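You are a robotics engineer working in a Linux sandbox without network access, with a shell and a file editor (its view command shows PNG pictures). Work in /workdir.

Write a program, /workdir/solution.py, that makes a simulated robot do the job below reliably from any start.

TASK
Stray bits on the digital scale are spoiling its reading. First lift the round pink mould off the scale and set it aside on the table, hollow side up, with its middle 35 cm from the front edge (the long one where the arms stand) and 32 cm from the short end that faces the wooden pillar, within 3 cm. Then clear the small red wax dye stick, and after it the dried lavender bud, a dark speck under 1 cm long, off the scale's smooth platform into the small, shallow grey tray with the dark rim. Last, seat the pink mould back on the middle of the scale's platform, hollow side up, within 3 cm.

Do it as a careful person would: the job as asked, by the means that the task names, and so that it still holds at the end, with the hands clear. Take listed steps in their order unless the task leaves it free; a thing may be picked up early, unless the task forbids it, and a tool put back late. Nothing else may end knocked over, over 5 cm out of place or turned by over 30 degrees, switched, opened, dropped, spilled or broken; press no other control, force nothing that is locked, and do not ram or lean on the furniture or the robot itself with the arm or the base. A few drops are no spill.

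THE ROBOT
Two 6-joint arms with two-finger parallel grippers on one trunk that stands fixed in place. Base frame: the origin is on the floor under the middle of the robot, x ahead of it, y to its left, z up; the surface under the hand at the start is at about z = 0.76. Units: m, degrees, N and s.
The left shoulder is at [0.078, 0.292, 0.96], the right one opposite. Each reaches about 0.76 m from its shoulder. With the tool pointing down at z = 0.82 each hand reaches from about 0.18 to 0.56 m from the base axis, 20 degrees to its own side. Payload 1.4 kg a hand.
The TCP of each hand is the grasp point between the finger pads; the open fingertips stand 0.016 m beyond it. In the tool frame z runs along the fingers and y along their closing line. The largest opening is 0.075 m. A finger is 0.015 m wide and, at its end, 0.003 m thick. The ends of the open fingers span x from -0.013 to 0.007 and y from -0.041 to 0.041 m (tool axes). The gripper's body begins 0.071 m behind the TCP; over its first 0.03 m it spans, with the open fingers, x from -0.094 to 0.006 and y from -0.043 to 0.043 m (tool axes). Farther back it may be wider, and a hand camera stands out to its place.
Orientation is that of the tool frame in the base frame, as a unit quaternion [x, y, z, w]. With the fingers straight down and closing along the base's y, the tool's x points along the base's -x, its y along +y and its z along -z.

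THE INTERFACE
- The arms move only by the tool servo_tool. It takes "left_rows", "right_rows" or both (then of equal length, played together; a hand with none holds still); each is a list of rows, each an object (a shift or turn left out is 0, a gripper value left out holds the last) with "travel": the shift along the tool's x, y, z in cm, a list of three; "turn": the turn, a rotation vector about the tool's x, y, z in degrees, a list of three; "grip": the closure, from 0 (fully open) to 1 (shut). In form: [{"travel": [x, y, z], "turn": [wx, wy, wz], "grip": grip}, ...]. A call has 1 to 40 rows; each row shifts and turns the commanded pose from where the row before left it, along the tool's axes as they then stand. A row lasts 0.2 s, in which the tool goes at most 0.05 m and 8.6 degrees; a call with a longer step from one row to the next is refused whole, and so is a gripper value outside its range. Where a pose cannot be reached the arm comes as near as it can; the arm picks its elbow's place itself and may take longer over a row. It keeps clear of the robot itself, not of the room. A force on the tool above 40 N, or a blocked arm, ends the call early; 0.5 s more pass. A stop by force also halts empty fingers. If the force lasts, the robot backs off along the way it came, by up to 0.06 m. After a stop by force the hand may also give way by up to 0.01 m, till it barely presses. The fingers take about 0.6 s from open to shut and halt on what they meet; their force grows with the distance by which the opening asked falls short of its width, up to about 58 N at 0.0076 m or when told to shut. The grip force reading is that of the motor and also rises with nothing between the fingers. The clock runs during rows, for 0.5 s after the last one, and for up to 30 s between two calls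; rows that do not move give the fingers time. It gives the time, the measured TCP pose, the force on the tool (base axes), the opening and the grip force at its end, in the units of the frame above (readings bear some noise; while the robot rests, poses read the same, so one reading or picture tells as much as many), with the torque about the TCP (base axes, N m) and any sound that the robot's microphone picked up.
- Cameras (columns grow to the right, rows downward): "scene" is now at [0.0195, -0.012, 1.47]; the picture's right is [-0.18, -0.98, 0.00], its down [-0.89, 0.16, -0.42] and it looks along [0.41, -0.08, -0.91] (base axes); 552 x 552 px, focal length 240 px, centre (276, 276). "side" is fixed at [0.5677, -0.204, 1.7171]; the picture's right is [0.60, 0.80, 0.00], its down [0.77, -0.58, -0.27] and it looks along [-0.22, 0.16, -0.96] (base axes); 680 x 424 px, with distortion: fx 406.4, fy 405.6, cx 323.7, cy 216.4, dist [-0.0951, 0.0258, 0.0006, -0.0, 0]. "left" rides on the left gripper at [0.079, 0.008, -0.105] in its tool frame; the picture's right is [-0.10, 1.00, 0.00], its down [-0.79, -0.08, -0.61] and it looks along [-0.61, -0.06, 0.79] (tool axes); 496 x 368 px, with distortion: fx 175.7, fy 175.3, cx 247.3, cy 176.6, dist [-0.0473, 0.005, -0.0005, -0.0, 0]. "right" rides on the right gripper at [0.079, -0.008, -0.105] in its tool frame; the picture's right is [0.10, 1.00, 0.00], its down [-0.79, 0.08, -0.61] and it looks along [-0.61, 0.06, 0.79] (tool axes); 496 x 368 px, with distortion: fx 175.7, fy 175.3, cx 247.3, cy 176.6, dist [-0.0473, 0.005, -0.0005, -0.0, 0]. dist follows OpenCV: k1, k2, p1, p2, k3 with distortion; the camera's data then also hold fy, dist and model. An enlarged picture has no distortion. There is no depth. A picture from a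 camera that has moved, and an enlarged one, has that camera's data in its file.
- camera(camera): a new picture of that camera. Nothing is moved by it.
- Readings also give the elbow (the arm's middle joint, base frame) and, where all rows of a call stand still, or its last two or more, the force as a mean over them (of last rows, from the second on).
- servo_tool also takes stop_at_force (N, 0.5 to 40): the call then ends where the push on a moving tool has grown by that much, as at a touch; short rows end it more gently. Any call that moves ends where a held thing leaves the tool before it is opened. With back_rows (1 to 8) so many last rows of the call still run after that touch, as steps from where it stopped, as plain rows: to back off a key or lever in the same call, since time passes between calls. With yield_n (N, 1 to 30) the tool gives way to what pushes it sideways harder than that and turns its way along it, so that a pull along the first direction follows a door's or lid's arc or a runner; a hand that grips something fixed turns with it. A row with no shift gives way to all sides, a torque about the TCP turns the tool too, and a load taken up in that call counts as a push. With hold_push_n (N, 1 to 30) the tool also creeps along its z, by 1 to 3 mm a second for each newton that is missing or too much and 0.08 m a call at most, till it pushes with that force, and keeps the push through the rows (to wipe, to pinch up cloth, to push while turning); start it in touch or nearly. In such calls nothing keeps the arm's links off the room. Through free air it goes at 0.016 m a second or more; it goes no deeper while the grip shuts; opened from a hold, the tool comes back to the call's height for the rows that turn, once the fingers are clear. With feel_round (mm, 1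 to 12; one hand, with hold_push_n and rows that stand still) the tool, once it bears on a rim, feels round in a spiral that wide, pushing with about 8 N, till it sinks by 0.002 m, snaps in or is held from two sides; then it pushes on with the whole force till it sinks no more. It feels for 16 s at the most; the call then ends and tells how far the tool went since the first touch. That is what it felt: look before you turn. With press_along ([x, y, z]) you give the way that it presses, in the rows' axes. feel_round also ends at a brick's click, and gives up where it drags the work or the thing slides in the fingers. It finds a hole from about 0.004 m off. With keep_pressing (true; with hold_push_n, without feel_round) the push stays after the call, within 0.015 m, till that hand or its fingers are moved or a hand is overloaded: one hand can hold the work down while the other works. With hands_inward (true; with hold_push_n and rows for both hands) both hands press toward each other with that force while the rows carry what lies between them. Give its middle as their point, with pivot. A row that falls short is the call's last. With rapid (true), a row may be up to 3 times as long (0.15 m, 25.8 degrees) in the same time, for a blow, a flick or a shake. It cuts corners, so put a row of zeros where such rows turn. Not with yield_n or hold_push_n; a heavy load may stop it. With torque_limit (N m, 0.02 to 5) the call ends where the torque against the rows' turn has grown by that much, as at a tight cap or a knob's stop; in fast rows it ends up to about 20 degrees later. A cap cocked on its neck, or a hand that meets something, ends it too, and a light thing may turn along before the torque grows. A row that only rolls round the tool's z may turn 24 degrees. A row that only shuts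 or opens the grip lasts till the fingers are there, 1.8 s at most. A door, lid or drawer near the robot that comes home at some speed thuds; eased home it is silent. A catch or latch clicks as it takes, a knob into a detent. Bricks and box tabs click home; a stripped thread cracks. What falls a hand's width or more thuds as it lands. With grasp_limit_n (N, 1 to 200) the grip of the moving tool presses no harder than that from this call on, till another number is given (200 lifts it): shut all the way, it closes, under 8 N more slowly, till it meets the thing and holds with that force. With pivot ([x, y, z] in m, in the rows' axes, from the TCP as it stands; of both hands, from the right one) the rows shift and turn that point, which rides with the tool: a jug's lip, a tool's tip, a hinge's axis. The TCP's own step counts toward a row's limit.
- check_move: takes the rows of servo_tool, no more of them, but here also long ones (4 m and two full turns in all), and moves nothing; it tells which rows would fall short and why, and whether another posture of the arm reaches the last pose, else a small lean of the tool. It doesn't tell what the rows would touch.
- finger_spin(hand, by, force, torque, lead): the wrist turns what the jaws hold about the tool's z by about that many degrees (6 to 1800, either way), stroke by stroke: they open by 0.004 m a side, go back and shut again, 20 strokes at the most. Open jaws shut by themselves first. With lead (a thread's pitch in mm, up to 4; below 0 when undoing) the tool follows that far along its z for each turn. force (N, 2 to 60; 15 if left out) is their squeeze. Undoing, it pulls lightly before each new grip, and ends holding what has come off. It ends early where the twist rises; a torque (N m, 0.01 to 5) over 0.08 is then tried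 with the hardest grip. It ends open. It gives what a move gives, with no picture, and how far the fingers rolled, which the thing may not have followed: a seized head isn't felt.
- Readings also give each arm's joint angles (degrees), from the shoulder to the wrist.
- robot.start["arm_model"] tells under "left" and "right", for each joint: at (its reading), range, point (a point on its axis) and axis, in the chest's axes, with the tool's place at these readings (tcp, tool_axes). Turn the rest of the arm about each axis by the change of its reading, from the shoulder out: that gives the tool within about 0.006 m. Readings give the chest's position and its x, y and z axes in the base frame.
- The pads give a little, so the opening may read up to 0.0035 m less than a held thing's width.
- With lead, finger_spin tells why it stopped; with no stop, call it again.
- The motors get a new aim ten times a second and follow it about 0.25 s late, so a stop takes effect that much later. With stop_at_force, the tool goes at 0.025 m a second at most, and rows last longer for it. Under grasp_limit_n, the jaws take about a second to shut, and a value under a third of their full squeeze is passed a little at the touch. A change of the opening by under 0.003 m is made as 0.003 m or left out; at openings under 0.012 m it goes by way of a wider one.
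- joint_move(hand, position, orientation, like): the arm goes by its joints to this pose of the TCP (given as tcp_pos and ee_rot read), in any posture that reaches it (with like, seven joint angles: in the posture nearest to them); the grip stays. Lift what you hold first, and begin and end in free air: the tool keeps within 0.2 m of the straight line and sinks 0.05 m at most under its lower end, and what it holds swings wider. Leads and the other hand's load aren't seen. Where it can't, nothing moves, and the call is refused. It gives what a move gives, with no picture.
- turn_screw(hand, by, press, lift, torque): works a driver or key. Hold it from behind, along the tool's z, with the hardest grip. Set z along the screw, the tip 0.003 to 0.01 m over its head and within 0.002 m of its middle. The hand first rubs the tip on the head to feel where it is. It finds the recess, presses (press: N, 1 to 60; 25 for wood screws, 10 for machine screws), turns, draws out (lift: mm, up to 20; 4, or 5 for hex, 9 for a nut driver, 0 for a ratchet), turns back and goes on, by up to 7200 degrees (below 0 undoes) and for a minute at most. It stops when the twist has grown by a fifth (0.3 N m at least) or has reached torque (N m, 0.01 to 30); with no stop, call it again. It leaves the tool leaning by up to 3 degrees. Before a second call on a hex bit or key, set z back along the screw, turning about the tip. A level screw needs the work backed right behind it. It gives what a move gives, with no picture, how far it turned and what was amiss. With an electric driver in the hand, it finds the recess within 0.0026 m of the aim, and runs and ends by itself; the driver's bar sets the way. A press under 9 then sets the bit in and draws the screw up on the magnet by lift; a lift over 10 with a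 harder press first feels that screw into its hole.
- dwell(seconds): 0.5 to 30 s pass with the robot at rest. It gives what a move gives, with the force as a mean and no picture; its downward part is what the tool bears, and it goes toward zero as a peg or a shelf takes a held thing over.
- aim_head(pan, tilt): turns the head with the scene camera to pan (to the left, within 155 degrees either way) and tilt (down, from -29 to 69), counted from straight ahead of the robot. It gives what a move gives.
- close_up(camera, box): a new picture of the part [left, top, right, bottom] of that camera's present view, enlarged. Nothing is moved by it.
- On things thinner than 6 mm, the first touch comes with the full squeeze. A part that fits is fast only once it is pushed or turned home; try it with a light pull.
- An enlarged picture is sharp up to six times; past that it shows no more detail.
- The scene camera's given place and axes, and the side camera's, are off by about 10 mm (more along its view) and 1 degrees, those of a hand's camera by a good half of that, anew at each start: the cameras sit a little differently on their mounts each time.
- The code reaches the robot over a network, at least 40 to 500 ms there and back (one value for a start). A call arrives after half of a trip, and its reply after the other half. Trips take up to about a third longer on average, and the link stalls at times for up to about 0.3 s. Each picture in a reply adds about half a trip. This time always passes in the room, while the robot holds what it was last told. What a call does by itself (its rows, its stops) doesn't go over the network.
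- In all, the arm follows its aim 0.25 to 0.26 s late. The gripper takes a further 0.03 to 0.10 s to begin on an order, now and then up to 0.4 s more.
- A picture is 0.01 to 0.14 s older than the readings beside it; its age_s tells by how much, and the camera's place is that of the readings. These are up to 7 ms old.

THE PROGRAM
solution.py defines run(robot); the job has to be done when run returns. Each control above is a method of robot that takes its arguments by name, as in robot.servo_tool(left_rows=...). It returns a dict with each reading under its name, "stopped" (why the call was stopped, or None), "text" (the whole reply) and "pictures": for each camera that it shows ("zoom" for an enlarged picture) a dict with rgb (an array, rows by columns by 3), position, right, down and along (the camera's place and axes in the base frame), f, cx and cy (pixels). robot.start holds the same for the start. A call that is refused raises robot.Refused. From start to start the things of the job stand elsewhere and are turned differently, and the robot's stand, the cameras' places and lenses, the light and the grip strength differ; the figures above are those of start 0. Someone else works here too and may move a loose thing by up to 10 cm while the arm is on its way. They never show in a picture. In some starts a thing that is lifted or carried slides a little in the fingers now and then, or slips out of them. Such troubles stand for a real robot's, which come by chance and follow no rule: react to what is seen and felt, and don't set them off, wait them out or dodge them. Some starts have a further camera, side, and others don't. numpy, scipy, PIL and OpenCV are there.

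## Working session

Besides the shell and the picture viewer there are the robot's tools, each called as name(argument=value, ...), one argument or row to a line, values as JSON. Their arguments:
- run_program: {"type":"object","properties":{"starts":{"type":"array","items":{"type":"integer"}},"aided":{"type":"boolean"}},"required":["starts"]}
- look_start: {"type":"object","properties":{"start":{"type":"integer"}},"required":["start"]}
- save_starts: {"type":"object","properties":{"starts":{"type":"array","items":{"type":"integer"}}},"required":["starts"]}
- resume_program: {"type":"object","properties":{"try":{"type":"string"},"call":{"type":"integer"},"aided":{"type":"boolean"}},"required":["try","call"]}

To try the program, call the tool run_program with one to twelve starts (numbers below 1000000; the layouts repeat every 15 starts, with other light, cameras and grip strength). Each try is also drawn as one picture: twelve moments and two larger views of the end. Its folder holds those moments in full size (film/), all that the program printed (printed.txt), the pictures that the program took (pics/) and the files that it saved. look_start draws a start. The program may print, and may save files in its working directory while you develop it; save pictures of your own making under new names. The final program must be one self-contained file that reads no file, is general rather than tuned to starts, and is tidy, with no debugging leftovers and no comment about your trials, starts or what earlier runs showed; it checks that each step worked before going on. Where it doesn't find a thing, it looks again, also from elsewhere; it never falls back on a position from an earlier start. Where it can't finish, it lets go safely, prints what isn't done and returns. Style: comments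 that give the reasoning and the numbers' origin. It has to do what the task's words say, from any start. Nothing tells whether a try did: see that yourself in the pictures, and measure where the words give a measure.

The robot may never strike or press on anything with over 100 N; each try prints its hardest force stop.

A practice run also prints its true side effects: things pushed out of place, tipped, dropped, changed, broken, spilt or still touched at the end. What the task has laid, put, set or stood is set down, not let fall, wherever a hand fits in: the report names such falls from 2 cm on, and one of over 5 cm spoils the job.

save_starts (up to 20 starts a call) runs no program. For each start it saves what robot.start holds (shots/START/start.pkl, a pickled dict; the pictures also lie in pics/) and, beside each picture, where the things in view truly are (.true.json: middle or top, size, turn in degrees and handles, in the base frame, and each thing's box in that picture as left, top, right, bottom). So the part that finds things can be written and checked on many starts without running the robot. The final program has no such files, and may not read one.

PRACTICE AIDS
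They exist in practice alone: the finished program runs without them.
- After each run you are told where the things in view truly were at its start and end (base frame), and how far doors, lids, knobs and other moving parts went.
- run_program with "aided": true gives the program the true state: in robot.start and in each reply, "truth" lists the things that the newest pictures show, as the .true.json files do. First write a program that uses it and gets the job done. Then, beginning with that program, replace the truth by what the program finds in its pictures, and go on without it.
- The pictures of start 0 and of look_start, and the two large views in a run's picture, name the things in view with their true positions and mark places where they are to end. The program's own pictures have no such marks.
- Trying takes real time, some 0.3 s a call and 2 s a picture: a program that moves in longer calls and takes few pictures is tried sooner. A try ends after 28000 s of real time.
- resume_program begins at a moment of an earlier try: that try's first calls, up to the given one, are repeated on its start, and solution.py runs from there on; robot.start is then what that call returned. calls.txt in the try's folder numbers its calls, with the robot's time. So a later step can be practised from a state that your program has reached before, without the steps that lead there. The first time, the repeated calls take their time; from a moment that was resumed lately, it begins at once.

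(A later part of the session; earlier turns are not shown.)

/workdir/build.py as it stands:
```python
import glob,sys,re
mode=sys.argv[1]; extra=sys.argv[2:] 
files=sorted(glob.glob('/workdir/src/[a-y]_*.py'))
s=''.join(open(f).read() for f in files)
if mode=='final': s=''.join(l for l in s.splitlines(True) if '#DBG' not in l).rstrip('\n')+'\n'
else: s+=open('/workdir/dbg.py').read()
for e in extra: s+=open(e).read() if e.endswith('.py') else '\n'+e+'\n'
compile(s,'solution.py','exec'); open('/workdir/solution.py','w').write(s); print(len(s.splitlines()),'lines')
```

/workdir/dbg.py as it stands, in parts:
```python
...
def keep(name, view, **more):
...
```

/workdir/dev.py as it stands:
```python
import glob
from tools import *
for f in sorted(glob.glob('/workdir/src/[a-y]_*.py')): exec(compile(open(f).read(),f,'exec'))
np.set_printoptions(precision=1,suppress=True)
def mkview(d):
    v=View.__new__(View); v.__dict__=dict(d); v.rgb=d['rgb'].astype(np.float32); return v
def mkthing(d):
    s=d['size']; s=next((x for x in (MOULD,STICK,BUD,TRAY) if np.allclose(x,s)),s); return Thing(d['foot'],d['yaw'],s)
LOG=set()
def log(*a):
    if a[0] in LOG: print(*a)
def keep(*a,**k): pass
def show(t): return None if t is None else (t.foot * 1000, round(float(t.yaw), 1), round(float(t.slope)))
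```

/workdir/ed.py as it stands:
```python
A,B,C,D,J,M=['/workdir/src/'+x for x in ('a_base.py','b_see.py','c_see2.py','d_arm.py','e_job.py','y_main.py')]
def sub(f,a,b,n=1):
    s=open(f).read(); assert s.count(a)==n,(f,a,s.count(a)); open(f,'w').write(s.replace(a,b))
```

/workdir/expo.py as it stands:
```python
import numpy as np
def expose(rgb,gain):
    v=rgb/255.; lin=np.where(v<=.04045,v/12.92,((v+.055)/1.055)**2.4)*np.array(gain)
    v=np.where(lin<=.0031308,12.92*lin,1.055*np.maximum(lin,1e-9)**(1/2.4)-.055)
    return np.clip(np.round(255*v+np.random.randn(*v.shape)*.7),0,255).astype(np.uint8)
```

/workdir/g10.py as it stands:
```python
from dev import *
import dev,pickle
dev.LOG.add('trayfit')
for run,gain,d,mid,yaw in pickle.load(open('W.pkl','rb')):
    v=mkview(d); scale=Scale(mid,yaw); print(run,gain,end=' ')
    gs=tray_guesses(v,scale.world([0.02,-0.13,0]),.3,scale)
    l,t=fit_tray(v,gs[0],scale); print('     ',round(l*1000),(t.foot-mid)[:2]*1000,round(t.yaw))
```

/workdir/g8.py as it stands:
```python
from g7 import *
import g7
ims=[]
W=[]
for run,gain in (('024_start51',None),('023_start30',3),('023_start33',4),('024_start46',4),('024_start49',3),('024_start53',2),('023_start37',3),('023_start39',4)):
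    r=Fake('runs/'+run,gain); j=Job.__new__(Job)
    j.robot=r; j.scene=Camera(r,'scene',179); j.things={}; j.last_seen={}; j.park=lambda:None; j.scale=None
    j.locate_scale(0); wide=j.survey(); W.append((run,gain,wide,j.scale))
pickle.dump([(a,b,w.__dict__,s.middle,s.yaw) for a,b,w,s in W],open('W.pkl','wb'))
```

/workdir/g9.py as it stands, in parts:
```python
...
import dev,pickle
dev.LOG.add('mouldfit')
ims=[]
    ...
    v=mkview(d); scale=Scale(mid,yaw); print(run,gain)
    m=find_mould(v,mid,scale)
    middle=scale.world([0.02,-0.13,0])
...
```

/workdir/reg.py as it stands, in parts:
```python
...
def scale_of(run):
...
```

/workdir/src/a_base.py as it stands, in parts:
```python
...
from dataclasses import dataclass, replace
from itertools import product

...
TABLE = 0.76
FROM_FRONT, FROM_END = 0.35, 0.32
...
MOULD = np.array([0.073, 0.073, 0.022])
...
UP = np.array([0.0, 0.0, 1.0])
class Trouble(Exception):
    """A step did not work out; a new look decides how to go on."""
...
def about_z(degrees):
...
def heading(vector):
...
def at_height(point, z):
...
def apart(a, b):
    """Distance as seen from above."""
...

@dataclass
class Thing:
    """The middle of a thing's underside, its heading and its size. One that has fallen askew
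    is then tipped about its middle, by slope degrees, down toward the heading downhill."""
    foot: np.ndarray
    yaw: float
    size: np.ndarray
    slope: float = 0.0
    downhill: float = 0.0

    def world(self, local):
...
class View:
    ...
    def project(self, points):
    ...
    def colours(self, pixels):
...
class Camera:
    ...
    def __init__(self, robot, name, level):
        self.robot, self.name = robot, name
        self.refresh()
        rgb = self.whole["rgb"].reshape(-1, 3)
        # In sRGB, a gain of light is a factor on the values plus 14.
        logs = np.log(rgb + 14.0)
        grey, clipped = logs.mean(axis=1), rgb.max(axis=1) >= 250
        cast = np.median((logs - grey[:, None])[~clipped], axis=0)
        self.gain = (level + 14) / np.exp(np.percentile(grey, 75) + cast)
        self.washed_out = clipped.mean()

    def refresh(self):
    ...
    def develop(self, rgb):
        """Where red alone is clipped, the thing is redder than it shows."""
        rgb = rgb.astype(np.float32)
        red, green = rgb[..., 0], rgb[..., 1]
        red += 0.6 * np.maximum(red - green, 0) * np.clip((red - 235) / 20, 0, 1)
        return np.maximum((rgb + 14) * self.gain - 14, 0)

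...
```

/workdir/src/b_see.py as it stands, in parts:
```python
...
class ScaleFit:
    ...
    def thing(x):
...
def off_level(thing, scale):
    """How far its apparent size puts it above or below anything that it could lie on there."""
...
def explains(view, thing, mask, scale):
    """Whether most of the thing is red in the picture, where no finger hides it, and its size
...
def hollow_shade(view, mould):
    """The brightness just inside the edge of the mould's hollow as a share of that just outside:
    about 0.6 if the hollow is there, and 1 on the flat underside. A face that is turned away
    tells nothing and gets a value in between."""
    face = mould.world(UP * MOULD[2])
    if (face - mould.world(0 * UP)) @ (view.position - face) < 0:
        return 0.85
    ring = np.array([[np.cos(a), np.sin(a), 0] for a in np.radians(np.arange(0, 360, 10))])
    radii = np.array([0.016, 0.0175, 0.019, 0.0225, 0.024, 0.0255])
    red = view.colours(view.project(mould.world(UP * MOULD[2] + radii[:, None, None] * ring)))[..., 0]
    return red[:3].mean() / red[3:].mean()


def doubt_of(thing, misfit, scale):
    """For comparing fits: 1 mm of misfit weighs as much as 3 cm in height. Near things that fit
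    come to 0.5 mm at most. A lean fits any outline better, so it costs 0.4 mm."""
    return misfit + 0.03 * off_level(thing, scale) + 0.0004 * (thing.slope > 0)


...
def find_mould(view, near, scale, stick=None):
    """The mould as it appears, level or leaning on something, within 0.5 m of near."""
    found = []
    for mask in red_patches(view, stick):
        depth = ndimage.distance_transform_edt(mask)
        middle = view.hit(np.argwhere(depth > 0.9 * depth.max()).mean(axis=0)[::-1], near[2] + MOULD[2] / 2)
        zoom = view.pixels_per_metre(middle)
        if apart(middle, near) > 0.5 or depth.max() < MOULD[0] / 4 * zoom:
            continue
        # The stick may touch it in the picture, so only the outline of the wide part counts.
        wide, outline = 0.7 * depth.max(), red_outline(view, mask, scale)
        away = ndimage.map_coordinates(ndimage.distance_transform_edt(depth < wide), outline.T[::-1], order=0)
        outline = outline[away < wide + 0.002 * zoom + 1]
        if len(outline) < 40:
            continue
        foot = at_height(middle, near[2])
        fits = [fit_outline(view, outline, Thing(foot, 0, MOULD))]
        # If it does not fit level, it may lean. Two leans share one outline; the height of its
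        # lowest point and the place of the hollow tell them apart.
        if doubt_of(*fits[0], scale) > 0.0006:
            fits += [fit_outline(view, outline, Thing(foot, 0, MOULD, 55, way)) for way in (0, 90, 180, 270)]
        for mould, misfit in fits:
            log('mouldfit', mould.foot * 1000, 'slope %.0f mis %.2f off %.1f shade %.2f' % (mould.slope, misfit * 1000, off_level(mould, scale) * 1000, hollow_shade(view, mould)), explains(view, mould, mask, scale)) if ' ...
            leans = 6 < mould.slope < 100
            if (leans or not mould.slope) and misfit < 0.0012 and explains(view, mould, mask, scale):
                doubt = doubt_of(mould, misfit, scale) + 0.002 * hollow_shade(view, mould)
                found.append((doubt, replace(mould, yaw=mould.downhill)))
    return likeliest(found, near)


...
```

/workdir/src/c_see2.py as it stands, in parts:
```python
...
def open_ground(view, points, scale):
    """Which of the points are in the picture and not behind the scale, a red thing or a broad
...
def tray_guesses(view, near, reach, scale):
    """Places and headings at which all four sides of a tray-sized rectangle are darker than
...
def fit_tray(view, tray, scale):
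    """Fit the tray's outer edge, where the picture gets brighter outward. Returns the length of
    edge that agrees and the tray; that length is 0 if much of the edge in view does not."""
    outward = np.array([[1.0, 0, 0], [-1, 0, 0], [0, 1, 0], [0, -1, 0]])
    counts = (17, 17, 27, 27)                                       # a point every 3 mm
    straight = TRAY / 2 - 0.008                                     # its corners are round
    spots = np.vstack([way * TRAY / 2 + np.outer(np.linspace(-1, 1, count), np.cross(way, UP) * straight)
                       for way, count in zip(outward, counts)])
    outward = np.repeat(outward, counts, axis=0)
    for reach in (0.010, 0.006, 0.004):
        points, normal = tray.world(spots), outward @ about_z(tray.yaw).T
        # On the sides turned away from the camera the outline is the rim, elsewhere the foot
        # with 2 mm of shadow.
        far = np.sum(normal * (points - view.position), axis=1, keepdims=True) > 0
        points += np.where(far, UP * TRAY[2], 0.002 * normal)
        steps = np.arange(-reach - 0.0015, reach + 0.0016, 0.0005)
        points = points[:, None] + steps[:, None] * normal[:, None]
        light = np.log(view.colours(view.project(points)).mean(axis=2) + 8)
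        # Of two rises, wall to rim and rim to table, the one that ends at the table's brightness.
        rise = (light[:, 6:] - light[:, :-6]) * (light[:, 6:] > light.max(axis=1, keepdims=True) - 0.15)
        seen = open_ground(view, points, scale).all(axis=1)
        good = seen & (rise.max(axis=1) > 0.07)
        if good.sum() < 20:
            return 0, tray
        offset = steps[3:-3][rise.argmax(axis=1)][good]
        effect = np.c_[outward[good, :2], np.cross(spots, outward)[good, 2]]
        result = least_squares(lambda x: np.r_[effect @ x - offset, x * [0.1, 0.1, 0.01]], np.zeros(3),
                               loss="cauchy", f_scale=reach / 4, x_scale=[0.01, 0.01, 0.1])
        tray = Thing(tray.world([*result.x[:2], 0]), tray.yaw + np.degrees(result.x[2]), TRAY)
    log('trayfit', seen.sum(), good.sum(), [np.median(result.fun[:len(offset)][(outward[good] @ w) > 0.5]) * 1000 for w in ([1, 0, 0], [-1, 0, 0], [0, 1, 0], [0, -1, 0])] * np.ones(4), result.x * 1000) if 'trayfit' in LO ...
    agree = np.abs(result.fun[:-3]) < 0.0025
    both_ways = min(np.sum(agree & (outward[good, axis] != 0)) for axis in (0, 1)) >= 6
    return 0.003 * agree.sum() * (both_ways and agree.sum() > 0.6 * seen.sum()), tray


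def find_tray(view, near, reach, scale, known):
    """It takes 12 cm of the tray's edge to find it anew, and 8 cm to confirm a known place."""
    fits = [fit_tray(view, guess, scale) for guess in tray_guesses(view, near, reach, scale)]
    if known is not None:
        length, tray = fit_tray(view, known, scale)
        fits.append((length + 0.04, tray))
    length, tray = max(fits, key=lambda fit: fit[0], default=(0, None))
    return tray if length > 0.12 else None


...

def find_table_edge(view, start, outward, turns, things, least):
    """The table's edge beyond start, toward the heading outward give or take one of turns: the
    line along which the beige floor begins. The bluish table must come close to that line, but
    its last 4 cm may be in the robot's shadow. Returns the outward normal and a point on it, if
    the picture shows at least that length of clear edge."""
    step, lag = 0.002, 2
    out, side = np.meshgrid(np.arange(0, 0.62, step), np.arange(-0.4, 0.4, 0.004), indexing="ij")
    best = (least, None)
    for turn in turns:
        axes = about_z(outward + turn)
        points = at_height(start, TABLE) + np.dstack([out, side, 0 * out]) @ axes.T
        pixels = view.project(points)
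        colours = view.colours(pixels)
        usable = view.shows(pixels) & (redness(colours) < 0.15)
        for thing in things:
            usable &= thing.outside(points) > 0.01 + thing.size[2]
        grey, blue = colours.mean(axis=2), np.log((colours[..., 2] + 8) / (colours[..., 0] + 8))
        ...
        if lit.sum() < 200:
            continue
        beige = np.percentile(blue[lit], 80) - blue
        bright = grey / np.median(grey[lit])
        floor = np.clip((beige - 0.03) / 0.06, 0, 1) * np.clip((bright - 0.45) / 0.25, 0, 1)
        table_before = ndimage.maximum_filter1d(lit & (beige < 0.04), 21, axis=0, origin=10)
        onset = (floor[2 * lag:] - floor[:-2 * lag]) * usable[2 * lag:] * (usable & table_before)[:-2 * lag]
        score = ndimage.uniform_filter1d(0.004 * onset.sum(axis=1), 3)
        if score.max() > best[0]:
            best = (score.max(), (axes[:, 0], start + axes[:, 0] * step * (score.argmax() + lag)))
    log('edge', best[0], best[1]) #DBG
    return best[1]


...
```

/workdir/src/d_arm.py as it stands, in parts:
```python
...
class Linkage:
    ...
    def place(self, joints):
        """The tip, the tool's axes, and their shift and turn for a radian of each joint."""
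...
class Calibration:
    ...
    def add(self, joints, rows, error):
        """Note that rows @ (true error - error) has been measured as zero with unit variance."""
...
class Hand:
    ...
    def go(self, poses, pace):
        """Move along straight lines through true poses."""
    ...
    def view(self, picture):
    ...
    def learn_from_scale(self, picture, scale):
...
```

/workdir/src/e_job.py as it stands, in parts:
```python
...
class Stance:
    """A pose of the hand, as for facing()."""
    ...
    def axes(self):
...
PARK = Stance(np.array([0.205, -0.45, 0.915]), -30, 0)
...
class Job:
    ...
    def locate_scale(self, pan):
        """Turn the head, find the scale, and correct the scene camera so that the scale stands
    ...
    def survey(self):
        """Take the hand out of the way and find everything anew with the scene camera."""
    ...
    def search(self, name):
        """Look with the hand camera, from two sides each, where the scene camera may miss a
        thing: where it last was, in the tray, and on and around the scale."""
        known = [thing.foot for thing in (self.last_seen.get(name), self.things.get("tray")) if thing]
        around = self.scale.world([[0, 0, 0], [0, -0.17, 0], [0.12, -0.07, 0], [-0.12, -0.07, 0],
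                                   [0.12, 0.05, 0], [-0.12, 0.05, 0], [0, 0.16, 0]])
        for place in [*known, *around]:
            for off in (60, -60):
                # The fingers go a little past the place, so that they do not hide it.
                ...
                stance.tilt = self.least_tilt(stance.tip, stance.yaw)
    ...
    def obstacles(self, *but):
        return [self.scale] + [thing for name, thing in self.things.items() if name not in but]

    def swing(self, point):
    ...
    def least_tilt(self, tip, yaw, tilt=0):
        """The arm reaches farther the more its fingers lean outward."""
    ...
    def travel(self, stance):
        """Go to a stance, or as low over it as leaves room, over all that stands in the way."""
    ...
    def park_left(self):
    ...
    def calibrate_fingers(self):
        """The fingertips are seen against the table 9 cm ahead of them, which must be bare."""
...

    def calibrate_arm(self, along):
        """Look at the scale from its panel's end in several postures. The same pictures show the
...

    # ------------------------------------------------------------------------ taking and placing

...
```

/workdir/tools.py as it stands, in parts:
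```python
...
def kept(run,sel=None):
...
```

```bash
cd /workdir && cat > e4.py <<'EOF'
from ed import *
sub(C,'''    outward = np.repeat(outward, counts, axis=0)
    for reach in (0.010, 0.006, 0.004):
''','''    outward = np.repeat(outward, counts, axis=0)
    growth = 0.0                                                    # glare takes up to 2 mm off each side
    for reach in (0.010, 0.006, 0.004):
''')
sub(C,'''        effect = np.c_[outward[good, :2], np.cross(spots, outward)[good, 2]]
        result = least_squares(lambda x: np.r_[effect @ x - offset, x * [0.1, 0.1, 0.01]], np.zeros(3),
                               loss="cauchy", f_scale=reach / 4, x_scale=[0.01, 0.01, 0.1])
''','''        effect = np.c_[outward[:, :2], np.cross(spots, outward)[:, 2], np.ones(len(spots))][good]
        result = least_squares(lambda x: np.r_[effect @ x - offset, x * [0.1, 0.1, 0.01, 1]],
                               [0, 0, 0, growth], loss="cauchy", f_scale=reach / 4,
                               x_scale=[0.01, 0.01, 0.1, 0.01])
        growth = result.x[3]
''')
sub(C,'''    agree = np.abs(result.fun[:-3]) < 0.0025
''','''    agree = (np.abs(result.fun[:-4]) < 0.0025) & (-0.0035 < growth < 0.0015)
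''')
sub(A,'red += 0.6 * np.maximum(red - green, 0)','red += np.maximum(red - green, 0)')
sub(B,'''    red = view.colours(view.project(mould.world(UP * MOULD[2] + radii[:, None, None] * ring)))[..., 0]
    return red[:3].mean() / red[3:].mean()
''','''    colours = view.colours(view.project(mould.world(UP * MOULD[2] + radii[:, None, None] * ring)))
    return colours[:3].mean() / colours[3:].mean()
''')
EOF
python e4.py; python g8.py; python g10.py 2>&1 | grep -v -i "warn\|ret"; python g9.py | grep -v "slope [1-9]" | cut -c1-150; cat reg2.py rep.py
```

```text
024_start51 None trayfit 88 88 [ 0.7  0.9 -0.2 -0.2] [-0.1  0.  -0.2 -3.2]
      264 [  29.6 -296. ] -50
023_start30 3 trayfit 88 88 [ 0.7  0.9 -0.2 -0.2] [-0.1 -0.  -1.3 -3.2]
      264 [  12.4 -248.9] -41
023_start33 4 trayfit 88 88 [ 0.2  0.3 -0.2 -0.2] [-0.  -0.  -0.3 -3.7]
      0 [ 107.9 -302. ] -63
024_start46 4 trayfit 88 86 [-0.7 -0.6  0.5  0.2] [-0.   0.1 -0.7 -3.7]
      0 [ -93.1 -179.6] 4
024_start49 3 trayfit 88 88 [-0.2 -0.5  0.4  0.3] [-0.1 -0.   2.6 -3.6]
      0 [ -97.9 -279.9] 47
024_start53 2 trayfit 88 88 [ 0.2  0.3 -1.  -0. ] [-0.  -0.2 -0.6 -2.3]
      261 [  26.7 -234.4] 54
023_start37 3 trayfit 88 88 [ 0.2  0.2 -0.1 -0.1] [ 0.   0.  -3.5 -2.7]
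      264 [  56.8 -342.7] -12
023_start39 4 trayfit 88 88 [-0.1 -0.6 -0.1 -0.1] [ 0.  -0.  -1.  -3.1]
      264 [   7.5 -342.8] -10
024_start51 None
mouldfit [345.9 152.4 788.4] slope 0 mis 0.59 off 12.6 shade 0.54 True
  tray [([30, -296], 264), ([30, -296], 264), ([30, -296], 264), ([30, -296], 264), ([30, -296], 264)]
023_start30 3
mouldfit [396.8 157.5 792.4] slope 0 mis 1.01 off 8.6 shade 0.57 True
  tray [([12, -249], 264), ([12, -249], 264), ([12, -249], 264), ([12, -249], 264), ([312, -467], 0)]
023_start33 4
mouldfit [347.8 161.2 792.1] slope 0 mis 1.08 off 8.9 shade 0.63 True
  tray [([108, -302], 0), ([108, -302], 0), ([108, -302], 0), ([108, -302], 0), ([316, -461], 0)]
024_start46 4
  tray [([-93, -180], 0), ([-93, -180], 0), ([306, -369], 153), ([-93, -180], 0), ([307, -368], 159)]
024_start49 3
mouldfit [388.4  66.6 789.8] slope 0 mis 1.09 off 11.2 shade 0.67 True
  tray [([-98, -280], 0), ([-98, -280], 0), ([-98, -280], 0), ([-98, -280], 0), ([-98, -280], 0)]
024_start53 2
mouldfit [437.1  57.4 797.2] slope 0 mis 0.83 off 3.8 shade 0.54 True
  tray [([27, -234], 261), ([27, -234], 261), ([27, -234], 264), ([27, -234], 261), ([27, -234], 261)]
023_start37 3
mouldfit [404.  107.9 791.2] slope 0 mis 0.97 off 9.8 shade 0.55 True
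  tray [([57, -343], 264), ([57, -343], 264), ([57, -343], 264), ([57, -343], 264), ([57, -343], 264)]
023_start39 4
mouldfit [457.7 109.  796.9] slope 0 mis 1.08 off 4.1 shade 0.63 True
  tray [([7, -343], 264), ([8, -343], 264), ([8, -343], 264), ([8, -343], 264), ([8, -343], 264)]
from reg import *
def go2(a):
    run,n,d,m=a; scale=scale_of(run); view=mkview(d)
    near=m['known']['foot'] if 'known' in m else scale.middle
    mould=find_mould(view,near,scale); stick=find_stick(view,near,scale,mould) if 'mould' not in n else None
    return (run,n),([None if t is None else np.r_[t.foot*1000,t.slope] for t in (mould,stick)],near*1000)
if __name__=='__main__':
    jobs=[(os.path.basename(r),*k) for p in sys.argv[2:] for r in sorted(glob.glob('runs/'+p)) for k in kept(os.path.basename(r),['wide','mould','stick','around'])]
    cv2.setNumThreads(1)
    with Pool(2) as p: res=dict(p.map(go2,jobs,chunksize=8))
    pickle.dump(res,open(sys.argv[1],'wb')); print(len(res))
import pickle,numpy as np,sys
np.set_printoptions(precision=0,suppress=True)
r=pickle.load(open(sys.argv[1],'rb')); old=pickle.load(open(sys.argv[2],'rb')) if len(sys.argv)>2 else {}
for (run,n),((m,s),near) in r.items():
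    bad=[]
    if (run,n) in old:
        for x,y in zip((m,s),old[(run,n)][0]):
            if (x is None)!=(y is None) or x is not None and np.abs(x-y).max()>1: bad.append(('was',y))
    else:
        if 'mould' in n and (m is None or np.linalg.norm((m[:3]-near)[:2])>20): bad.append('M')
        if 'stick' in n and (s is None or np.linalg.norm((s[:3]-near)[:2])>20): bad.append('S')
        if 'wide' in n and (s is None or m is None): bad.append('W')
        if m is not None and m[3]>0: bad.append('L')
    if bad: print(run,n,bad,m,s,near)
```

```bash
cd /workdir && cat > e5.py <<'EOF'
from ed import *
sub(C,'# glare takes up to 2 mm off each side','# glare takes up to 4 mm off each side')
sub(C,'(-0.0035 < growth < 0.0015)','(-0.005 < growth < 0.0015)')
sub(C,'''def find_tray(view, near, reach, scale, known):
    """It takes 12 cm of the tray's edge to find it anew, and 8 cm to confirm a known place."""
    fits = [fit_tray(view, guess, scale) for guess in tray_guesses(view, near, reach, scale)]
''','''def plain_floor(view, tray, scale):
    """Whether most of its floor is about evenly bright, unlike that of a box full of things."""
    points = tray.world(np.mgrid[-0.036:0.037:0.004, -0.02:0.021:0.004, :1].T[0])
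    light = np.log(view.colours(view.project(points)).mean(axis=2) + 8)[open_ground(view, points, scale)]
    log('floor', len(light) and np.median(np.abs(light - np.median(light))), tray.foot * 1000) if 'floor' in LOG else 0 #DBG
    return len(light) > 20 and np.median(np.abs(light - np.median(light))) < 0.15


def find_tray(view, near, reach, scale, known):
    """It takes 12 cm of the tray's edge to find it anew, and 8 cm to confirm a known place."""
    fits = [fit_tray(view, guess, scale) for guess in tray_guesses(view, near, reach, scale)]
    fits = [(length, tray) for length, tray in fits if length and plain_floor(view, tray, scale)]
''')
sub(B,'''    come to 0.5 mm at most. A lean fits any outline better, so it costs 0.4 mm."""
    return misfit + 0.03 * off_level(thing, scale) + 0.0004 * (thing.slope > 0)
''','''    come to 0.5 mm at most. A lean fits any outline better, so it costs 0.4 mm, or its own
    misfit once more if the outline is poorer than that."""
    return misfit + 0.03 * off_level(thing, scale) + max(0.0004, misfit) * (thing.slope > 0)
''')
sub(B,'''            if (leans or not mould.slope) and misfit < 0.0012 and explains(view, mould, mask, scale):
''','''            close = misfit < 0.001 * (1 + np.linalg.norm(foot - view.position))    # pixels grow with distance
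            if (leans or not mould.slope) and close and explains(view, mould, mask, scale):
''')
EOF
python e5.py; cat > g11.py <<'EOF'
from reg import *
import dev
from expo import expose
def go2(a):
    run,n,d,m=a; scale=scale_of(run); view=mkview(d); got=[]
    dev.LOG.add('floor'); dev.log=lambda *a: got.append(a)
    if 'known' in m: near,reach,known=m['known']['foot'],.082,mkthing(m['known'])
    else: near,reach,known=scale.world([0.02,-0.13,0]),.3,None
    t=find_tray(view,near,reach,scale,known)
    fl=[(g[1],t is not None and apart(g[2]/1000,t.foot)<.01) for g in got if g[0]=='floor']
    return run,n,t and t.foot*1000,fl
if __name__=='__main__':
    jobs=[(os.path.basename(r),*k) for p in sys.argv[1:] for r in sorted(glob.glob('runs/'+p)) for k in kept(os.path.basename(r),['_wide','_tray']) if 'trayz' not in k[0]]
    cv2.setNumThreads(1)
    with Pool(2) as p: res=p.map(go2,jobs,chunksize=4)
    for kind in ('wide','tray'):
        R=[r for r in res if kind in r[1]]
        print(kind,len(R),'none',[r[:2] for r in R if r[2] is None])
        print(' true',np.percentile([100*f for r in R for f,ok in r[3] if ok],[50,90,99,100]),'other',sorted({(r[0][4:],r[1],round(100*float(f))) for r in R for f,ok in r[3] if not ok})[:20])
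EOF
sed -i "s/^dev.LOG.add('mouldfit')/dev.LOG.add('floor')/; s/    m=find_mould(v,mid,scale)/    print(show(find_mould(v,mid,scale))); print(show(find_tray(v,scale.world([0.02,-0.13,0]),.3,scale,None)))/" g9.py; python g9.py | grep -v "^  tray" | uniq | awk '!/^floor/ || $2>0.05' | cut -c1-120; time python g11.py '023*' '022*'
```

```text
024_start51 None
(array([345.9, 152.4, 788.4]), 0.0, 0)
(array([ 368.8, -186.6,  760. ]), -50.3, 0)
023_start30 3
(array([396.8, 157.5, 792.4]), 0.0, 0)
(array([ 402.7, -133.4,  760. ]), -41.2, 0)
023_start33 4
(array([347.8, 161.2, 792.1]), 0.0, 0)
(array([ 450.9, -183.2,  760. ]), -62.9, 0)
024_start46 4
None
floor 0.13577509 [ 640.3 -306.3  760. ]
floor 0.13687468 [ 640.8 -305.6  760. ]
floor 0.15074968 [ 641.2 -304.9  760. ]
floor 0.13907576 [ 640.3 -305.9  760. ]
(array([ 241. , -117.4,  760. ]), 4.3, 0)
024_start49 3
(array([388.4,  66.6, 789.8]), 0.0, 0)
(array([ 283.5, -254.6,  760. ]), 47.1, 0)
024_start53 2
(array([437.1,  57.4, 797.2]), 0.0, 0)
(array([ 461. , -216.6,  760. ]), 53.7, 0)
023_start37 3
(array([404. , 107.9, 791.2]), 0.0, 0)
(array([ 454.7, -276. ,  760. ]), -11.8, 0)
023_start39 4
(array([457.7, 109. , 796.9]), 0.0, 0)
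floor 0.30096674 [ 779.  -392.9  760. ]
(array([ 461.8, -272.4,  760. ]), -10.0, 0)
wide 126 none []
 true [ 3.7  6.8 10.8 11.1] other [('start10', '022_wide', 28), ('start11', '011_wide', 32), ('start11', '017_wide', 33), ('start11', '027_wide', 33), ('start11', '032_wide', 34), ('start11', '041_wide', 32), ('start11', '045_wide', 33), ('start11', '049_wide', 33), ('start11', '053_wide', 33), ('start11', '057_wide', 33), ('start11', '062_wide', 33), ('start30', '001_wide', 32), ('start30', '011_wide', 32), ('start39', '001_wide', 31), ('start40', '031_wide', 31), ('start41', '025_wide', 29), ('start41', '031_wide', 29), ('start6', '022_wide', 31), ('start8', '001_wide', 26), ('start8', '017_wide', 27)]
tray 35 none []
 true [ 6.1 10.2 12.7 13.5] other []
real	2m8.623s
user	3m57.950s
sys	0m5.584s
```

```bash
cd /workdir && cat > e6.py <<'EOF'
from ed import *
sub(C,'''    """Whether most of its floor is about evenly bright, unlike that of a box full of things."""''',
'''    """Whether its floor is plain. Shadows and sheen make its brightness vary by about a tenth,
    and the things in a box by three times as much."""''')
sub(C,'np.median(light))) < 0.15','np.median(light))) < 0.18')
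sub(C,'def find_table_edge(view, start, outward, turns, things, least):','''@dataclass
class TableEdge:
    """How much of an edge a picture shows clearly, its outward normal, and a point on it."""
    length: float = 0.0
    normal: np.ndarray = None
    point: np.ndarray = None


def find_table_edge(view, start, outward, turns, things):''')
sub(C,'''    its last 4 cm may be in the robot's shadow. Returns the outward normal and a point on it, if
    the picture shows at least that length of clear edge."""''','''    its last 4 cm may be in the robot's shadow."""''')
sub(C,'    best = (least, None)\n','    best = TableEdge()\n')
sub(C,'''        if score.max() > best[0]:
            best = (score.max(), (axes[:, 0], start + axes[:, 0] * step * (score.argmax() + lag)))
    log('edge', best[0], best[1]) #DBG
    return best[1]
''','''        if score.max() > best.length:
            best = TableEdge(score.max(), axes[:, 0], start + axes[:, 0] * step * (score.argmax() + lag))
    log('edge', round(best.length * 1000), best.length and (heading(best.normal), (best.point - start) * 1000)) #DBG
    return best
''')
s=open(J).read()
a=s.index('    def calibrate_arm(self, along):'); b=s.index('    # ------------------------------------------------------------------------ taking and placing')
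s=s[:a]+'''    def calibrate_arm(self):
        """Look at the scale from its panel's end in one posture after another, learn the arm's
        error from each picture, and yield it. These pictures also show the table's front edge;
        the robot's base can overhang that, so some are taken low and from far in."""
        for x, y, z, yaw, tilt in ((-0.045, -0.07, 0.07, 90, 8), (-0.02, -0.05, 0.08, 65, 16),
                                   (0.045, -0.075, 0.055, 95, 22), (0.0, -0.09, 0.05, 110, 20),
                                   (0.08, -0.1, 0.04, 100, 26), (-0.05, -0.09, 0.05, 75, 10)):
            tip, yaw = self.scale.middle + about_z(self.scale.yaw) @ [x, y, z], self.scale.yaw + yaw
            tilt = self.least_tilt(tip, yaw, tilt)
            if tilt is None:
                continue
            self.travel(Stance(tip, yaw, tilt))
            picture = self.hand.picture()
            keep('calib', self.hand.view(picture)) #DBG
            if self.hand.learn_from_scale(picture, self.scale):
                yield self.hand.view(picture)

    def find_short_end(self, view):
        """The table's end that faces the pillar, which stands to the robot's right. If the scene
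        camera's view shows under 25 cm of it, the hand camera looks from nearer. Stray beige
        things make up to 8 cm of seeming edge."""
        beyond_scale = self.scale.middle - [0, self.scale.size[1] * 2 / 3, 0]
        lookouts = [Stance(np.array([0.38, y, 0.95]), 0, 0) for y in (-0.36, -0.26)]
        best = TableEdge()
        while True:
            end = find_table_edge(view, beyond_scale, -90, range(-15, 16), self.obstacles())
            best = max(best, end, key=lambda edge: edge.length)
            if best.length > 0.25 or not lookouts:
                break
            self.travel(lookouts.pop(0))
            view = self.hand.view(self.hand.picture())
            keep('end', view) #DBG
        if best.length < 0.1:
            raise Trouble("the table's short end is not to be seen")
        return best

    def find_front(self, inward, views, more_views):
        """The front edge's place in the direction inward. Its direction is known, so 4 cm of it do."""
        places = []
        for view in chain(views, more_views):
            edge = find_table_edge(view, self.scale.middle, heading(-inward), [0], self.obstacles())
            places += [edge.point @ inward] if edge.length > 0.04 else []
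            if places and all(view is not other for other in views[:-1]):
                return np.median(places)
        raise Trouble("the hand camera does not show the table's front edge")

    def prepare(self):
        """Clear the view, find everything, calibrate the arm and measure out the mould's place."""
        self.park_left()
        self.hand.go([(PARK.tip, PARK.axes)], 0.03)
        if not any(self.locate_scale(pan) for pan in (-10, -25, 10, -40)):
            raise Trouble("the scale is not to be seen")
        wide = self.survey()
        self.calibrate_fingers()
        looks = self.calibrate_arm()
        views = list(islice(looks, 3))
        if not views:
            raise Trouble("the hand camera does not show the scale")
        end = self.find_short_end(wide)
        inward = np.cross(UP, end.normal)
        front = self.find_front(inward, views, looks)
        self.front = (inward, front)
        self.spot = at_height(inward * (front + FROM_FRONT) + end.normal * (end.point @ end.normal - FROM_END),
                              TABLE)
        log('SPOT from scale', (self.spot - self.scale.middle) * 1000) #DBG

'''+s[b:]
open(J,'w').write(s)
sub(J,'''        places = []
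        for view in chain(views, more_views):
            edge = find_table_edge(view, self.scale.middle, heading(-inward), [0], self.obstacles())
            places += [edge.point @ inward] if edge.length > 0.04 else []
            if places and all(view is not other for other in views[:-1]):
                return np.median(places)
''','''        places = []
        for number, view in enumerate(chain(views, more_views), 1):
            edge = find_table_edge(view, self.scale.middle, heading(-inward), [0], self.obstacles())
            places += [edge.point @ inward] if edge.length > 0.04 else []
            if places and number >= len(views):
                return np.median(places)
''')
sub(J,'''        self.spot = at_height(inward * (front + FROM_FRONT) + end.normal * (end.point @ end.normal - FROM_END),
                              TABLE)
''','''        corner = inward * front + end.normal * (end.point @ end.normal)
        self.spot = at_height(corner + inward * FROM_FRONT - end.normal * FROM_END, TABLE)
''')
sub(A,'from itertools import product','from itertools import chain, islice, product')
sub(A,'''        grey, clipped = logs.mean(axis=1), rgb.max(axis=1) >= 250
        cast = np.median((logs - grey[:, None])[~clipped], axis=0)
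''','''        grey, unclipped = logs.mean(axis=1), rgb.max(axis=1) < 250
        cast = np.median((logs - grey[:, None])[unclipped], axis=0)
''')
sub(A,'        self.washed_out = clipped.mean()\n',"        log('gain', name, self.gain * 100) #DBG\n")
sub(J,'''        return [self.scale] + [thing for name, thing in self.things.items() if name not in but]
''','''        """A thing that is lost from sight may well be where it was."""
        things = {**self.last_seen, **self.things}
        return [self.scale] + [thing for name, thing in things.items() if name not in but]
''')
sub(J,'''        around = self.scale.world([[0, 0, 0], [0, -0.17, 0], [0.12, -0.07, 0], [-0.12, -0.07, 0],
                                   [0.12, 0.05, 0], [-0.12, 0.05, 0], [0, 0.16, 0]])
''','''        around = self.scale.world([[x, y, 0] for x, y in (
            (0, 0), (0, -0.17), (0.12, -0.07), (-0.12, -0.07), (0.07, -0.3), (-0.07, -0.3),
            (0.12, 0.05), (-0.12, 0.05), (0, 0.16))])
''')
EOF
python e6.py; cat > bright.py <<'EOF'

# ---- practice harness: change a camera's exposure
def _expose(rgb, gain):
    v = rgb / 255.; lin = np.where(v <= .04045, v / 12.92, ((v + .055) / 1.055) ** 2.4) * np.array(gain)
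    v = np.where(lin <= .0031308, 12.92 * lin, 1.055 * np.maximum(lin, 1e-9) ** (1 / 2.4) - .055)
    return np.clip(np.round(255 * v + np.random.randn(*v.shape) * .7), 0, 255).astype(np.uint8)
class _Wrap:
    def __init__(s, r, gains): s._r, s._g = r, gains
    def __getattr__(s, n): return getattr(s._r, n)
    def _fix(s, reply, cam):
        if cam in s._g:
            for p in reply['pictures'].values(): p['rgb'] = _expose(p['rgb'], s._g[cam])
        return reply
    def camera(s, camera): return s._fix(s._r.camera(camera=camera), camera)
    def close_up(s, camera, box): return s._fix(s._r.close_up(camera=camera, box=box), camera)
_run0 = run
def run(robot):
    key = int(robot.start['pictures']['scene']['rgb'].astype(np.int64).sum() // 20000)
    pos = tuple(np.round(robot.start['right_tcp_pos'], 4))
    import os
    st = int(os.getcwd().split('start')[-1]) if 'start' in os.getcwd() and os.getcwd().split('start')[-1].isdigit() else None
    gains = GAINS(st, robot); log('GAINS', gains, os.getcwd()); print('GAINS', gains)
    _run0(_Wrap(robot, gains))
EOF
python build.py dev; awk 'length>110' src/*.py | grep -v DBG
```

```text
1874 lines
```

run_program(
  starts=[51,1049,1006,1092],
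  aided=false,
)

```text
start 51: the program ran to its end; ended at 591 s after 311 calls; force stops 0; side effects: none; picture: runs/034_start51/film.png
truly, at the start (base frame, m): seven-petal silicone mould middle [0.35, 0.158, 0.812], turned -90.0 degrees; white desk top top [0.34, -0.2, 0.76], turned -90.0 degrees; wax dye stick middle [0.375, 0.063, 0.807], turned -90.0 degrees; small weighing tray top [0.381, -0.177, 0.763], turned -140.0 degrees; scale platform top [0.35, 0.118, 0.801], turned -90.0 degrees; tare button middle [0.3, 0.004, 0.783], slid to -0.0 (shut 0.0, open 0.002); digital scale middle [0.35, 0.102, 0.78], turned 0.0 degrees; small weighing tray middle [0.381, -0.177, 0.766], turned -140.0 degrees; scale power button middle [0.406, 0.005, 0.784], slid to -0.0 (shut 0.0, open 0.002); blue hand fan rotor middle [0.609, -0.165, 0.803], turned to 0.0 degrees (shut 0.0, open 360.0); blue hand fan middle [0.611, -0.204, 0.792], turned -87.0 degrees; blue hand fan button middle [0.611, -0.213, 0.808], slid to -0.0 (shut 0.0, open 0.002); modelling tool middle [0.619, -0.029, 0.77], turned -84.0 degrees; steel tray middle [0.575, 0.235, 0.769], turned -90.0 degrees; black hand fan rotor middle [0.662, -0.159, 0.844], turned to 0.0 degrees (shut 0.0, open 360.0); black hand fan button middle [0.652, -0.202, 0.829], slid to -0.0 (shut 0.0, open 0.002)
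truly, at the end (base frame, m): seven-petal silicone mould middle [0.352, 0.12, 0.812], turned -100.0 degrees; white desk top top [0.34, -0.2, 0.76], turned -90.0 degrees; wax dye stick middle [0.377, -0.187, 0.77], turned -141.0 degrees; small weighing tray top [0.37, -0.184, 0.763], turned -140.0 degrees; scale platform top [0.35, 0.118, 0.801], turned -90.0 degrees; wax rose middle [0.5, 0.415, 0.775], turned -90.0 degrees; wax blossom middle [0.435, 0.661, 0.767], turned -95.0 degrees; wax star middle [0.486, 0.656, 0.765], turned -93.0 degrees; small weighing tray middle [0.37, -0.184, 0.766], turned -140.0 degrees; drawer key middle [0.622, 0.465, 0.762], turned -70.0 degrees; wax bear middle [0.538, 0.662, 0.77], turned -79.0 degrees; wax medallion middle [0.487, 0.71, 0.766], turned -99.0 degrees; large fresh five-petal wax flower middle [0.6, 0.285, 0.778], turned -90.0 degrees; five-petal silicone mould middle [0.6, 0.285, 0.777], turned -90.0 degrees; digital scale middle [0.35, 0.103, 0.78], turned 0.0 degrees; wax peony middle [0.536, 0.703, 0.77], turned -110.0 degrees
truly, parts that move: tare button slides from 0 (shut) to 2 (open) mm: -0 at the start, -0 to -0 on the way, -0 at the end; scale power button slides from 0 (shut) to 2 (open) mm: -0 at the start, -0 to -0 on the way, -0 at the end; blue hand fan rotor turns from 0 (shut) to 360 (open) degrees: 0 at the start, 0 to 0 on the way, 0 at the end; blue hand fan button slides from 0 (shut) to 2 (open) mm: -0 at the start, -0 to -0 on the way, -0 at the end; black hand fan rotor turns from 0 (shut) to 360 (open) degrees: 0 at the start, 0 to 0 on the way, 0 at the end; black hand fan button slides from 0 (shut) to 2 (open) mm: -0 at the start, -0 to -0 on the way, -0 at the end
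Looking again, as the bud is not where it was.
The bud was let go in the tray and is nowhere else to be seen.
Looking again, as a move ended early: stopped in row 7 (right hand): the held thing left the tool; the commanded pose is now the measured one.
The bud was let go in the tray and is nowhere else to be seen.
All is done.

start 1049: the program ran to its end; ended at 282 s after 178 calls; force stops 0; side effects: none; picture: runs/034_start1049/film.png
truly, at the start (base frame, m): seven-petal silicone mould middle [0.4, 0.108, 0.812], turned -90.0 degrees; white desk top top [0.39, -0.25, 0.76], turned -90.0 degrees; wax dye stick middle [0.425, 0.013, 0.807], turned -90.0 degrees; small weighing tray top [0.38, -0.216, 0.763], turned -122.0 degrees; scale platform top [0.4, 0.068, 0.801], turned -90.0 degrees; tare button middle [0.35, -0.046, 0.783], slid to -0.0 (shut 0.0, open 0.002); small weighing tray middle [0.38, -0.216, 0.766], turned -122.0 degrees; scale power button middle [0.456, -0.045, 0.784], slid to -0.0 (shut 0.0, open 0.002); digital scale middle [0.4, 0.052, 0.78], turned 0.0 degrees; wax blossom middle [0.485, 0.611, 0.767], turned -95.0 degrees; wax rose middle [0.55, 0.365, 0.775], turned -90.0 degrees; wax pumpkin middle [0.482, 0.649, 0.771], turned -102.0 degrees; wax star middle [0.536, 0.606, 0.765], turned -93.0 degrees; lockable drawer middle [0.344, -0.067, 0.64], slid to 0.0 (shut 0.0, open 0.33); wax daisy middle [0.486, 0.691, 0.765], turned -84.0 degrees; wax medallion middle [0.537, 0.66, 0.766], turned -99.0 degrees
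truly, at the end (base frame, m): seven-petal silicone mould middle [0.402, 0.068, 0.812], turned -91.0 degrees; white desk top top [0.39, -0.25, 0.76], turned -90.0 degrees; wax dye stick middle [0.385, -0.219, 0.77], turned -118.0 degrees; small weighing tray top [0.377, -0.221, 0.763], turned -121.0 degrees; dried lavender bud middle [0.388, -0.25, 0.765], turned 149.0 degrees; scale platform top [0.4, 0.068, 0.801], turned -90.0 degrees; wax blossom middle [0.485, 0.611, 0.767], turned -95.0 degrees; wax rose middle [0.55, 0.365, 0.775], turned -90.0 degrees; wax pumpkin middle [0.482, 0.649, 0.771], turned -102.0 degrees; small weighing tray middle [0.377, -0.221, 0.766], turned -121.0 degrees; wax star middle [0.536, 0.606, 0.765], turned -93.0 degrees; wax daisy middle [0.486, 0.691, 0.765], turned -84.0 degrees; wax medallion middle [0.537, 0.66, 0.766], turned -99.0 degrees; wax bear middle [0.588, 0.612, 0.77], turned -79.0 degrees; small wax daisy middle [0.529, 0.699, 0.765], turned -96.0 degrees; wax leaf middle [0.486, 0.738, 0.765], turned -103.0 degrees
truly, parts that move: tare button slides from 0 (shut) to 2 (open) mm: -0 at the start, -0 to -0 on the way, -0 at the end; scale power button slides from 0 (shut) to 2 (open) mm: -0 at the start, -0 to -0 on the way, -0 at the end; lockable drawer slides from 0 (shut) to 330 (open) mm: 0 at the start, 0 to 0 on the way, 0 at the end; blue hand fan rotor turns from 0 (shut) to 360 (open) degrees: 0 at the start, 0 to 0 on the way, 0 at the end; black hand fan rotor turns from 0 (shut) to 360 (open) degrees: 0 at the start, 0 to 0 on the way, 0 at the end
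All is done.

start 1006: the program ran to its end; ended at 253 s after 180 calls; force stops 0; side effects: none; picture: runs/034_start1006/film.png
truly, at the start (base frame, m): seven-petal silicone mould middle [0.35, 0.108, 0.812], turned -90.0 degrees; white desk top top [0.34, -0.25, 0.76], turned -90.0 degrees; wax dye stick middle [0.375, 0.013, 0.807], turned -90.0 degrees; small weighing tray top [0.258, -0.11, 0.763], turned -86.0 degrees; scale platform top [0.35, 0.068, 0.801], turned -90.0 degrees; digital scale middle [0.35, 0.052, 0.78], turned 0.0 degrees; tare button middle [0.3, -0.046, 0.783], slid to -0.0 (shut 0.0, open 0.002); small weighing tray middle [0.258, -0.11, 0.766], turned -86.0 degrees; scale power button middle [0.406, -0.045, 0.784], slid to -0.0 (shut 0.0, open 0.002); steel tray middle [0.575, 0.185, 0.769], turned -90.0 degrees; wax rose middle [0.5, 0.365, 0.775], turned -90.0 degrees; large fresh five-petal wax flower middle [0.6, 0.235, 0.778], turned -90.0 degrees; five-petal silicone mould middle [0.6, 0.235, 0.777], turned -90.0 degrees; blue hand fan rotor middle [0.609, -0.215, 0.803], turned to 0.0 degrees (shut 0.0, open 360.0); blue hand fan middle [0.611, -0.254, 0.792], turned -87.0 degrees; wax dye stick middle [0.643, 0.003, 0.77], turned -87.0 degrees
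truly, at the end (base frame, m): seven-petal silicone mould middle [0.354, 0.068, 0.812], turned -93.0 degrees; white desk top top [0.34, -0.25, 0.76], turned -90.0 degrees; wax dye stick middle [0.265, -0.106, 0.77], turned -86.0 degrees; small weighing tray top [0.257, -0.111, 0.763], turned -86.0 degrees; dried lavender bud middle [0.222, -0.129, 0.765], turned -88.0 degrees; scale platform top [0.35, 0.068, 0.801], turned -90.0 degrees; wax rose middle [0.5, 0.365, 0.775], turned -90.0 degrees; wax blossom middle [0.435, 0.611, 0.767], turned -95.0 degrees; wax pumpkin middle [0.432, 0.649, 0.771], turned -102.0 degrees; wax star middle [0.486, 0.606, 0.765], turned -93.0 degrees; wax daisy middle [0.436, 0.691, 0.765], turned -84.0 degrees; wax medallion middle [0.487, 0.66, 0.766], turned -99.0 degrees; wax bear middle [0.538, 0.612, 0.77], turned -79.0 degrees; wax peony middle [0.536, 0.653, 0.77], turned -110.0 degrees; drawer key middle [0.621, 0.415, 0.762], turned -70.0 degrees; small wax daisy middle [0.479, 0.699, 0.765], turned -96.0 degrees
truly, parts that move: tare button slides from 0 (shut) to 2 (open) mm: -0 at the start, -0 to -0 on the way, -0 at the end; scale power button slides from 0 (shut) to 2 (open) mm: -0 at the start, -0 to -0 on the way, -0 at the end; blue hand fan rotor turns from 0 (shut) to 360 (open) degrees: 0 at the start, 0 to 0 on the way, 0 at the end; black hand fan rotor turns from 0 (shut) to 360 (open) degrees: 0 at the start, 0 to 0 on the way, 0 at the end
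All is done.

start 1092: the program ran to its end; ended at 241 s after 176 calls; force stops 0; side effects: none; picture: runs/034_start1092/film.png
truly, at the start (base frame, m): seven-petal silicone mould middle [0.4, 0.058, 0.812], turned -90.0 degrees; white desk top top [0.39, -0.3, 0.76], turned -90.0 degrees; wax dye stick middle [0.425, -0.037, 0.807], turned -90.0 degrees; small weighing tray top [0.379, -0.19, 0.763], turned -20.0 degrees; scale platform top [0.4, 0.018, 0.801], turned -90.0 degrees; small weighing tray middle [0.379, -0.19, 0.766], turned -20.0 degrees; wax blossom middle [0.485, 0.561, 0.767], turned -95.0 degrees; wax pumpkin middle [0.482, 0.599, 0.771], turned -102.0 degrees; tare button middle [0.35, -0.096, 0.783], slid to -0.0 (shut 0.0, open 0.002); wax star middle [0.536, 0.556, 0.765], turned -93.0 degrees; scale power button middle [0.456, -0.095, 0.784], slid to -0.0 (shut 0.0, open 0.002); wax daisy middle [0.486, 0.641, 0.765], turned -84.0 degrees; wax medallion middle [0.536, 0.61, 0.766], turned -99.0 degrees; wax rose middle [0.55, 0.315, 0.775], turned -90.0 degrees; wax bear middle [0.588, 0.562, 0.77], turned -79.0 degrees; small wax daisy middle [0.529, 0.649, 0.765], turned -96.0 degrees
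truly, at the end (base frame, m): seven-petal silicone mould middle [0.403, 0.018, 0.812], turned -92.0 degrees; white desk top top [0.39, -0.3, 0.76], turned -90.0 degrees; wax dye stick middle [0.382, -0.19, 0.77], turned -22.0 degrees; small weighing tray top [0.376, -0.192, 0.763], turned -21.0 degrees; dried lavender bud middle [0.353, -0.204, 0.765], turned -112.0 degrees; scale platform top [0.4, 0.018, 0.801], turned -90.0 degrees; wax blossom middle [0.485, 0.561, 0.767], turned -95.0 degrees; wax pumpkin middle [0.482, 0.599, 0.771], turned -102.0 degrees; wax star middle [0.536, 0.556, 0.765], turned -93.0 degrees; wax daisy middle [0.486, 0.641, 0.765], turned -84.0 degrees; wax rose middle [0.55, 0.315, 0.775], turned -90.0 degrees; wax medallion middle [0.536, 0.61, 0.766], turned -99.0 degrees; small weighing tray middle [0.376, -0.192, 0.766], turned -21.0 degrees; wax leaf middle [0.486, 0.688, 0.765], turned -103.0 degrees; small wax daisy middle [0.529, 0.649, 0.765], turned -96.0 degrees; wax bear middle [0.588, 0.562, 0.77], turned -79.0 degrees
truly, parts that move: tare button slides from 0 (shut) to 2 (open) mm: -0 at the start, -0 to -0 on the way, -0 at the end; scale power button slides from 0 (shut) to 2 (open) mm: -0 at the start, -0 to -0 on the way, -0 at the end; blue hand fan rotor turns from 0 (shut) to 360 (open) degrees: 0 at the start, 0 to 0 on the way, 0 at the end; lockable drawer slides from 0 (shut) to 330 (open) mm: 0 at the start, 0 to 0 on the way, 0 at the end; black hand fan rotor turns from 0 (shut) to 360 (open) degrees: 0 at the start, 0 to 0 on the way, 0 at the end; blue hand fan button slides from 0 (shut) to 2 (open) mm: -0 at the start, -0 to -0 on the way, -0 at the end
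All is done.
```

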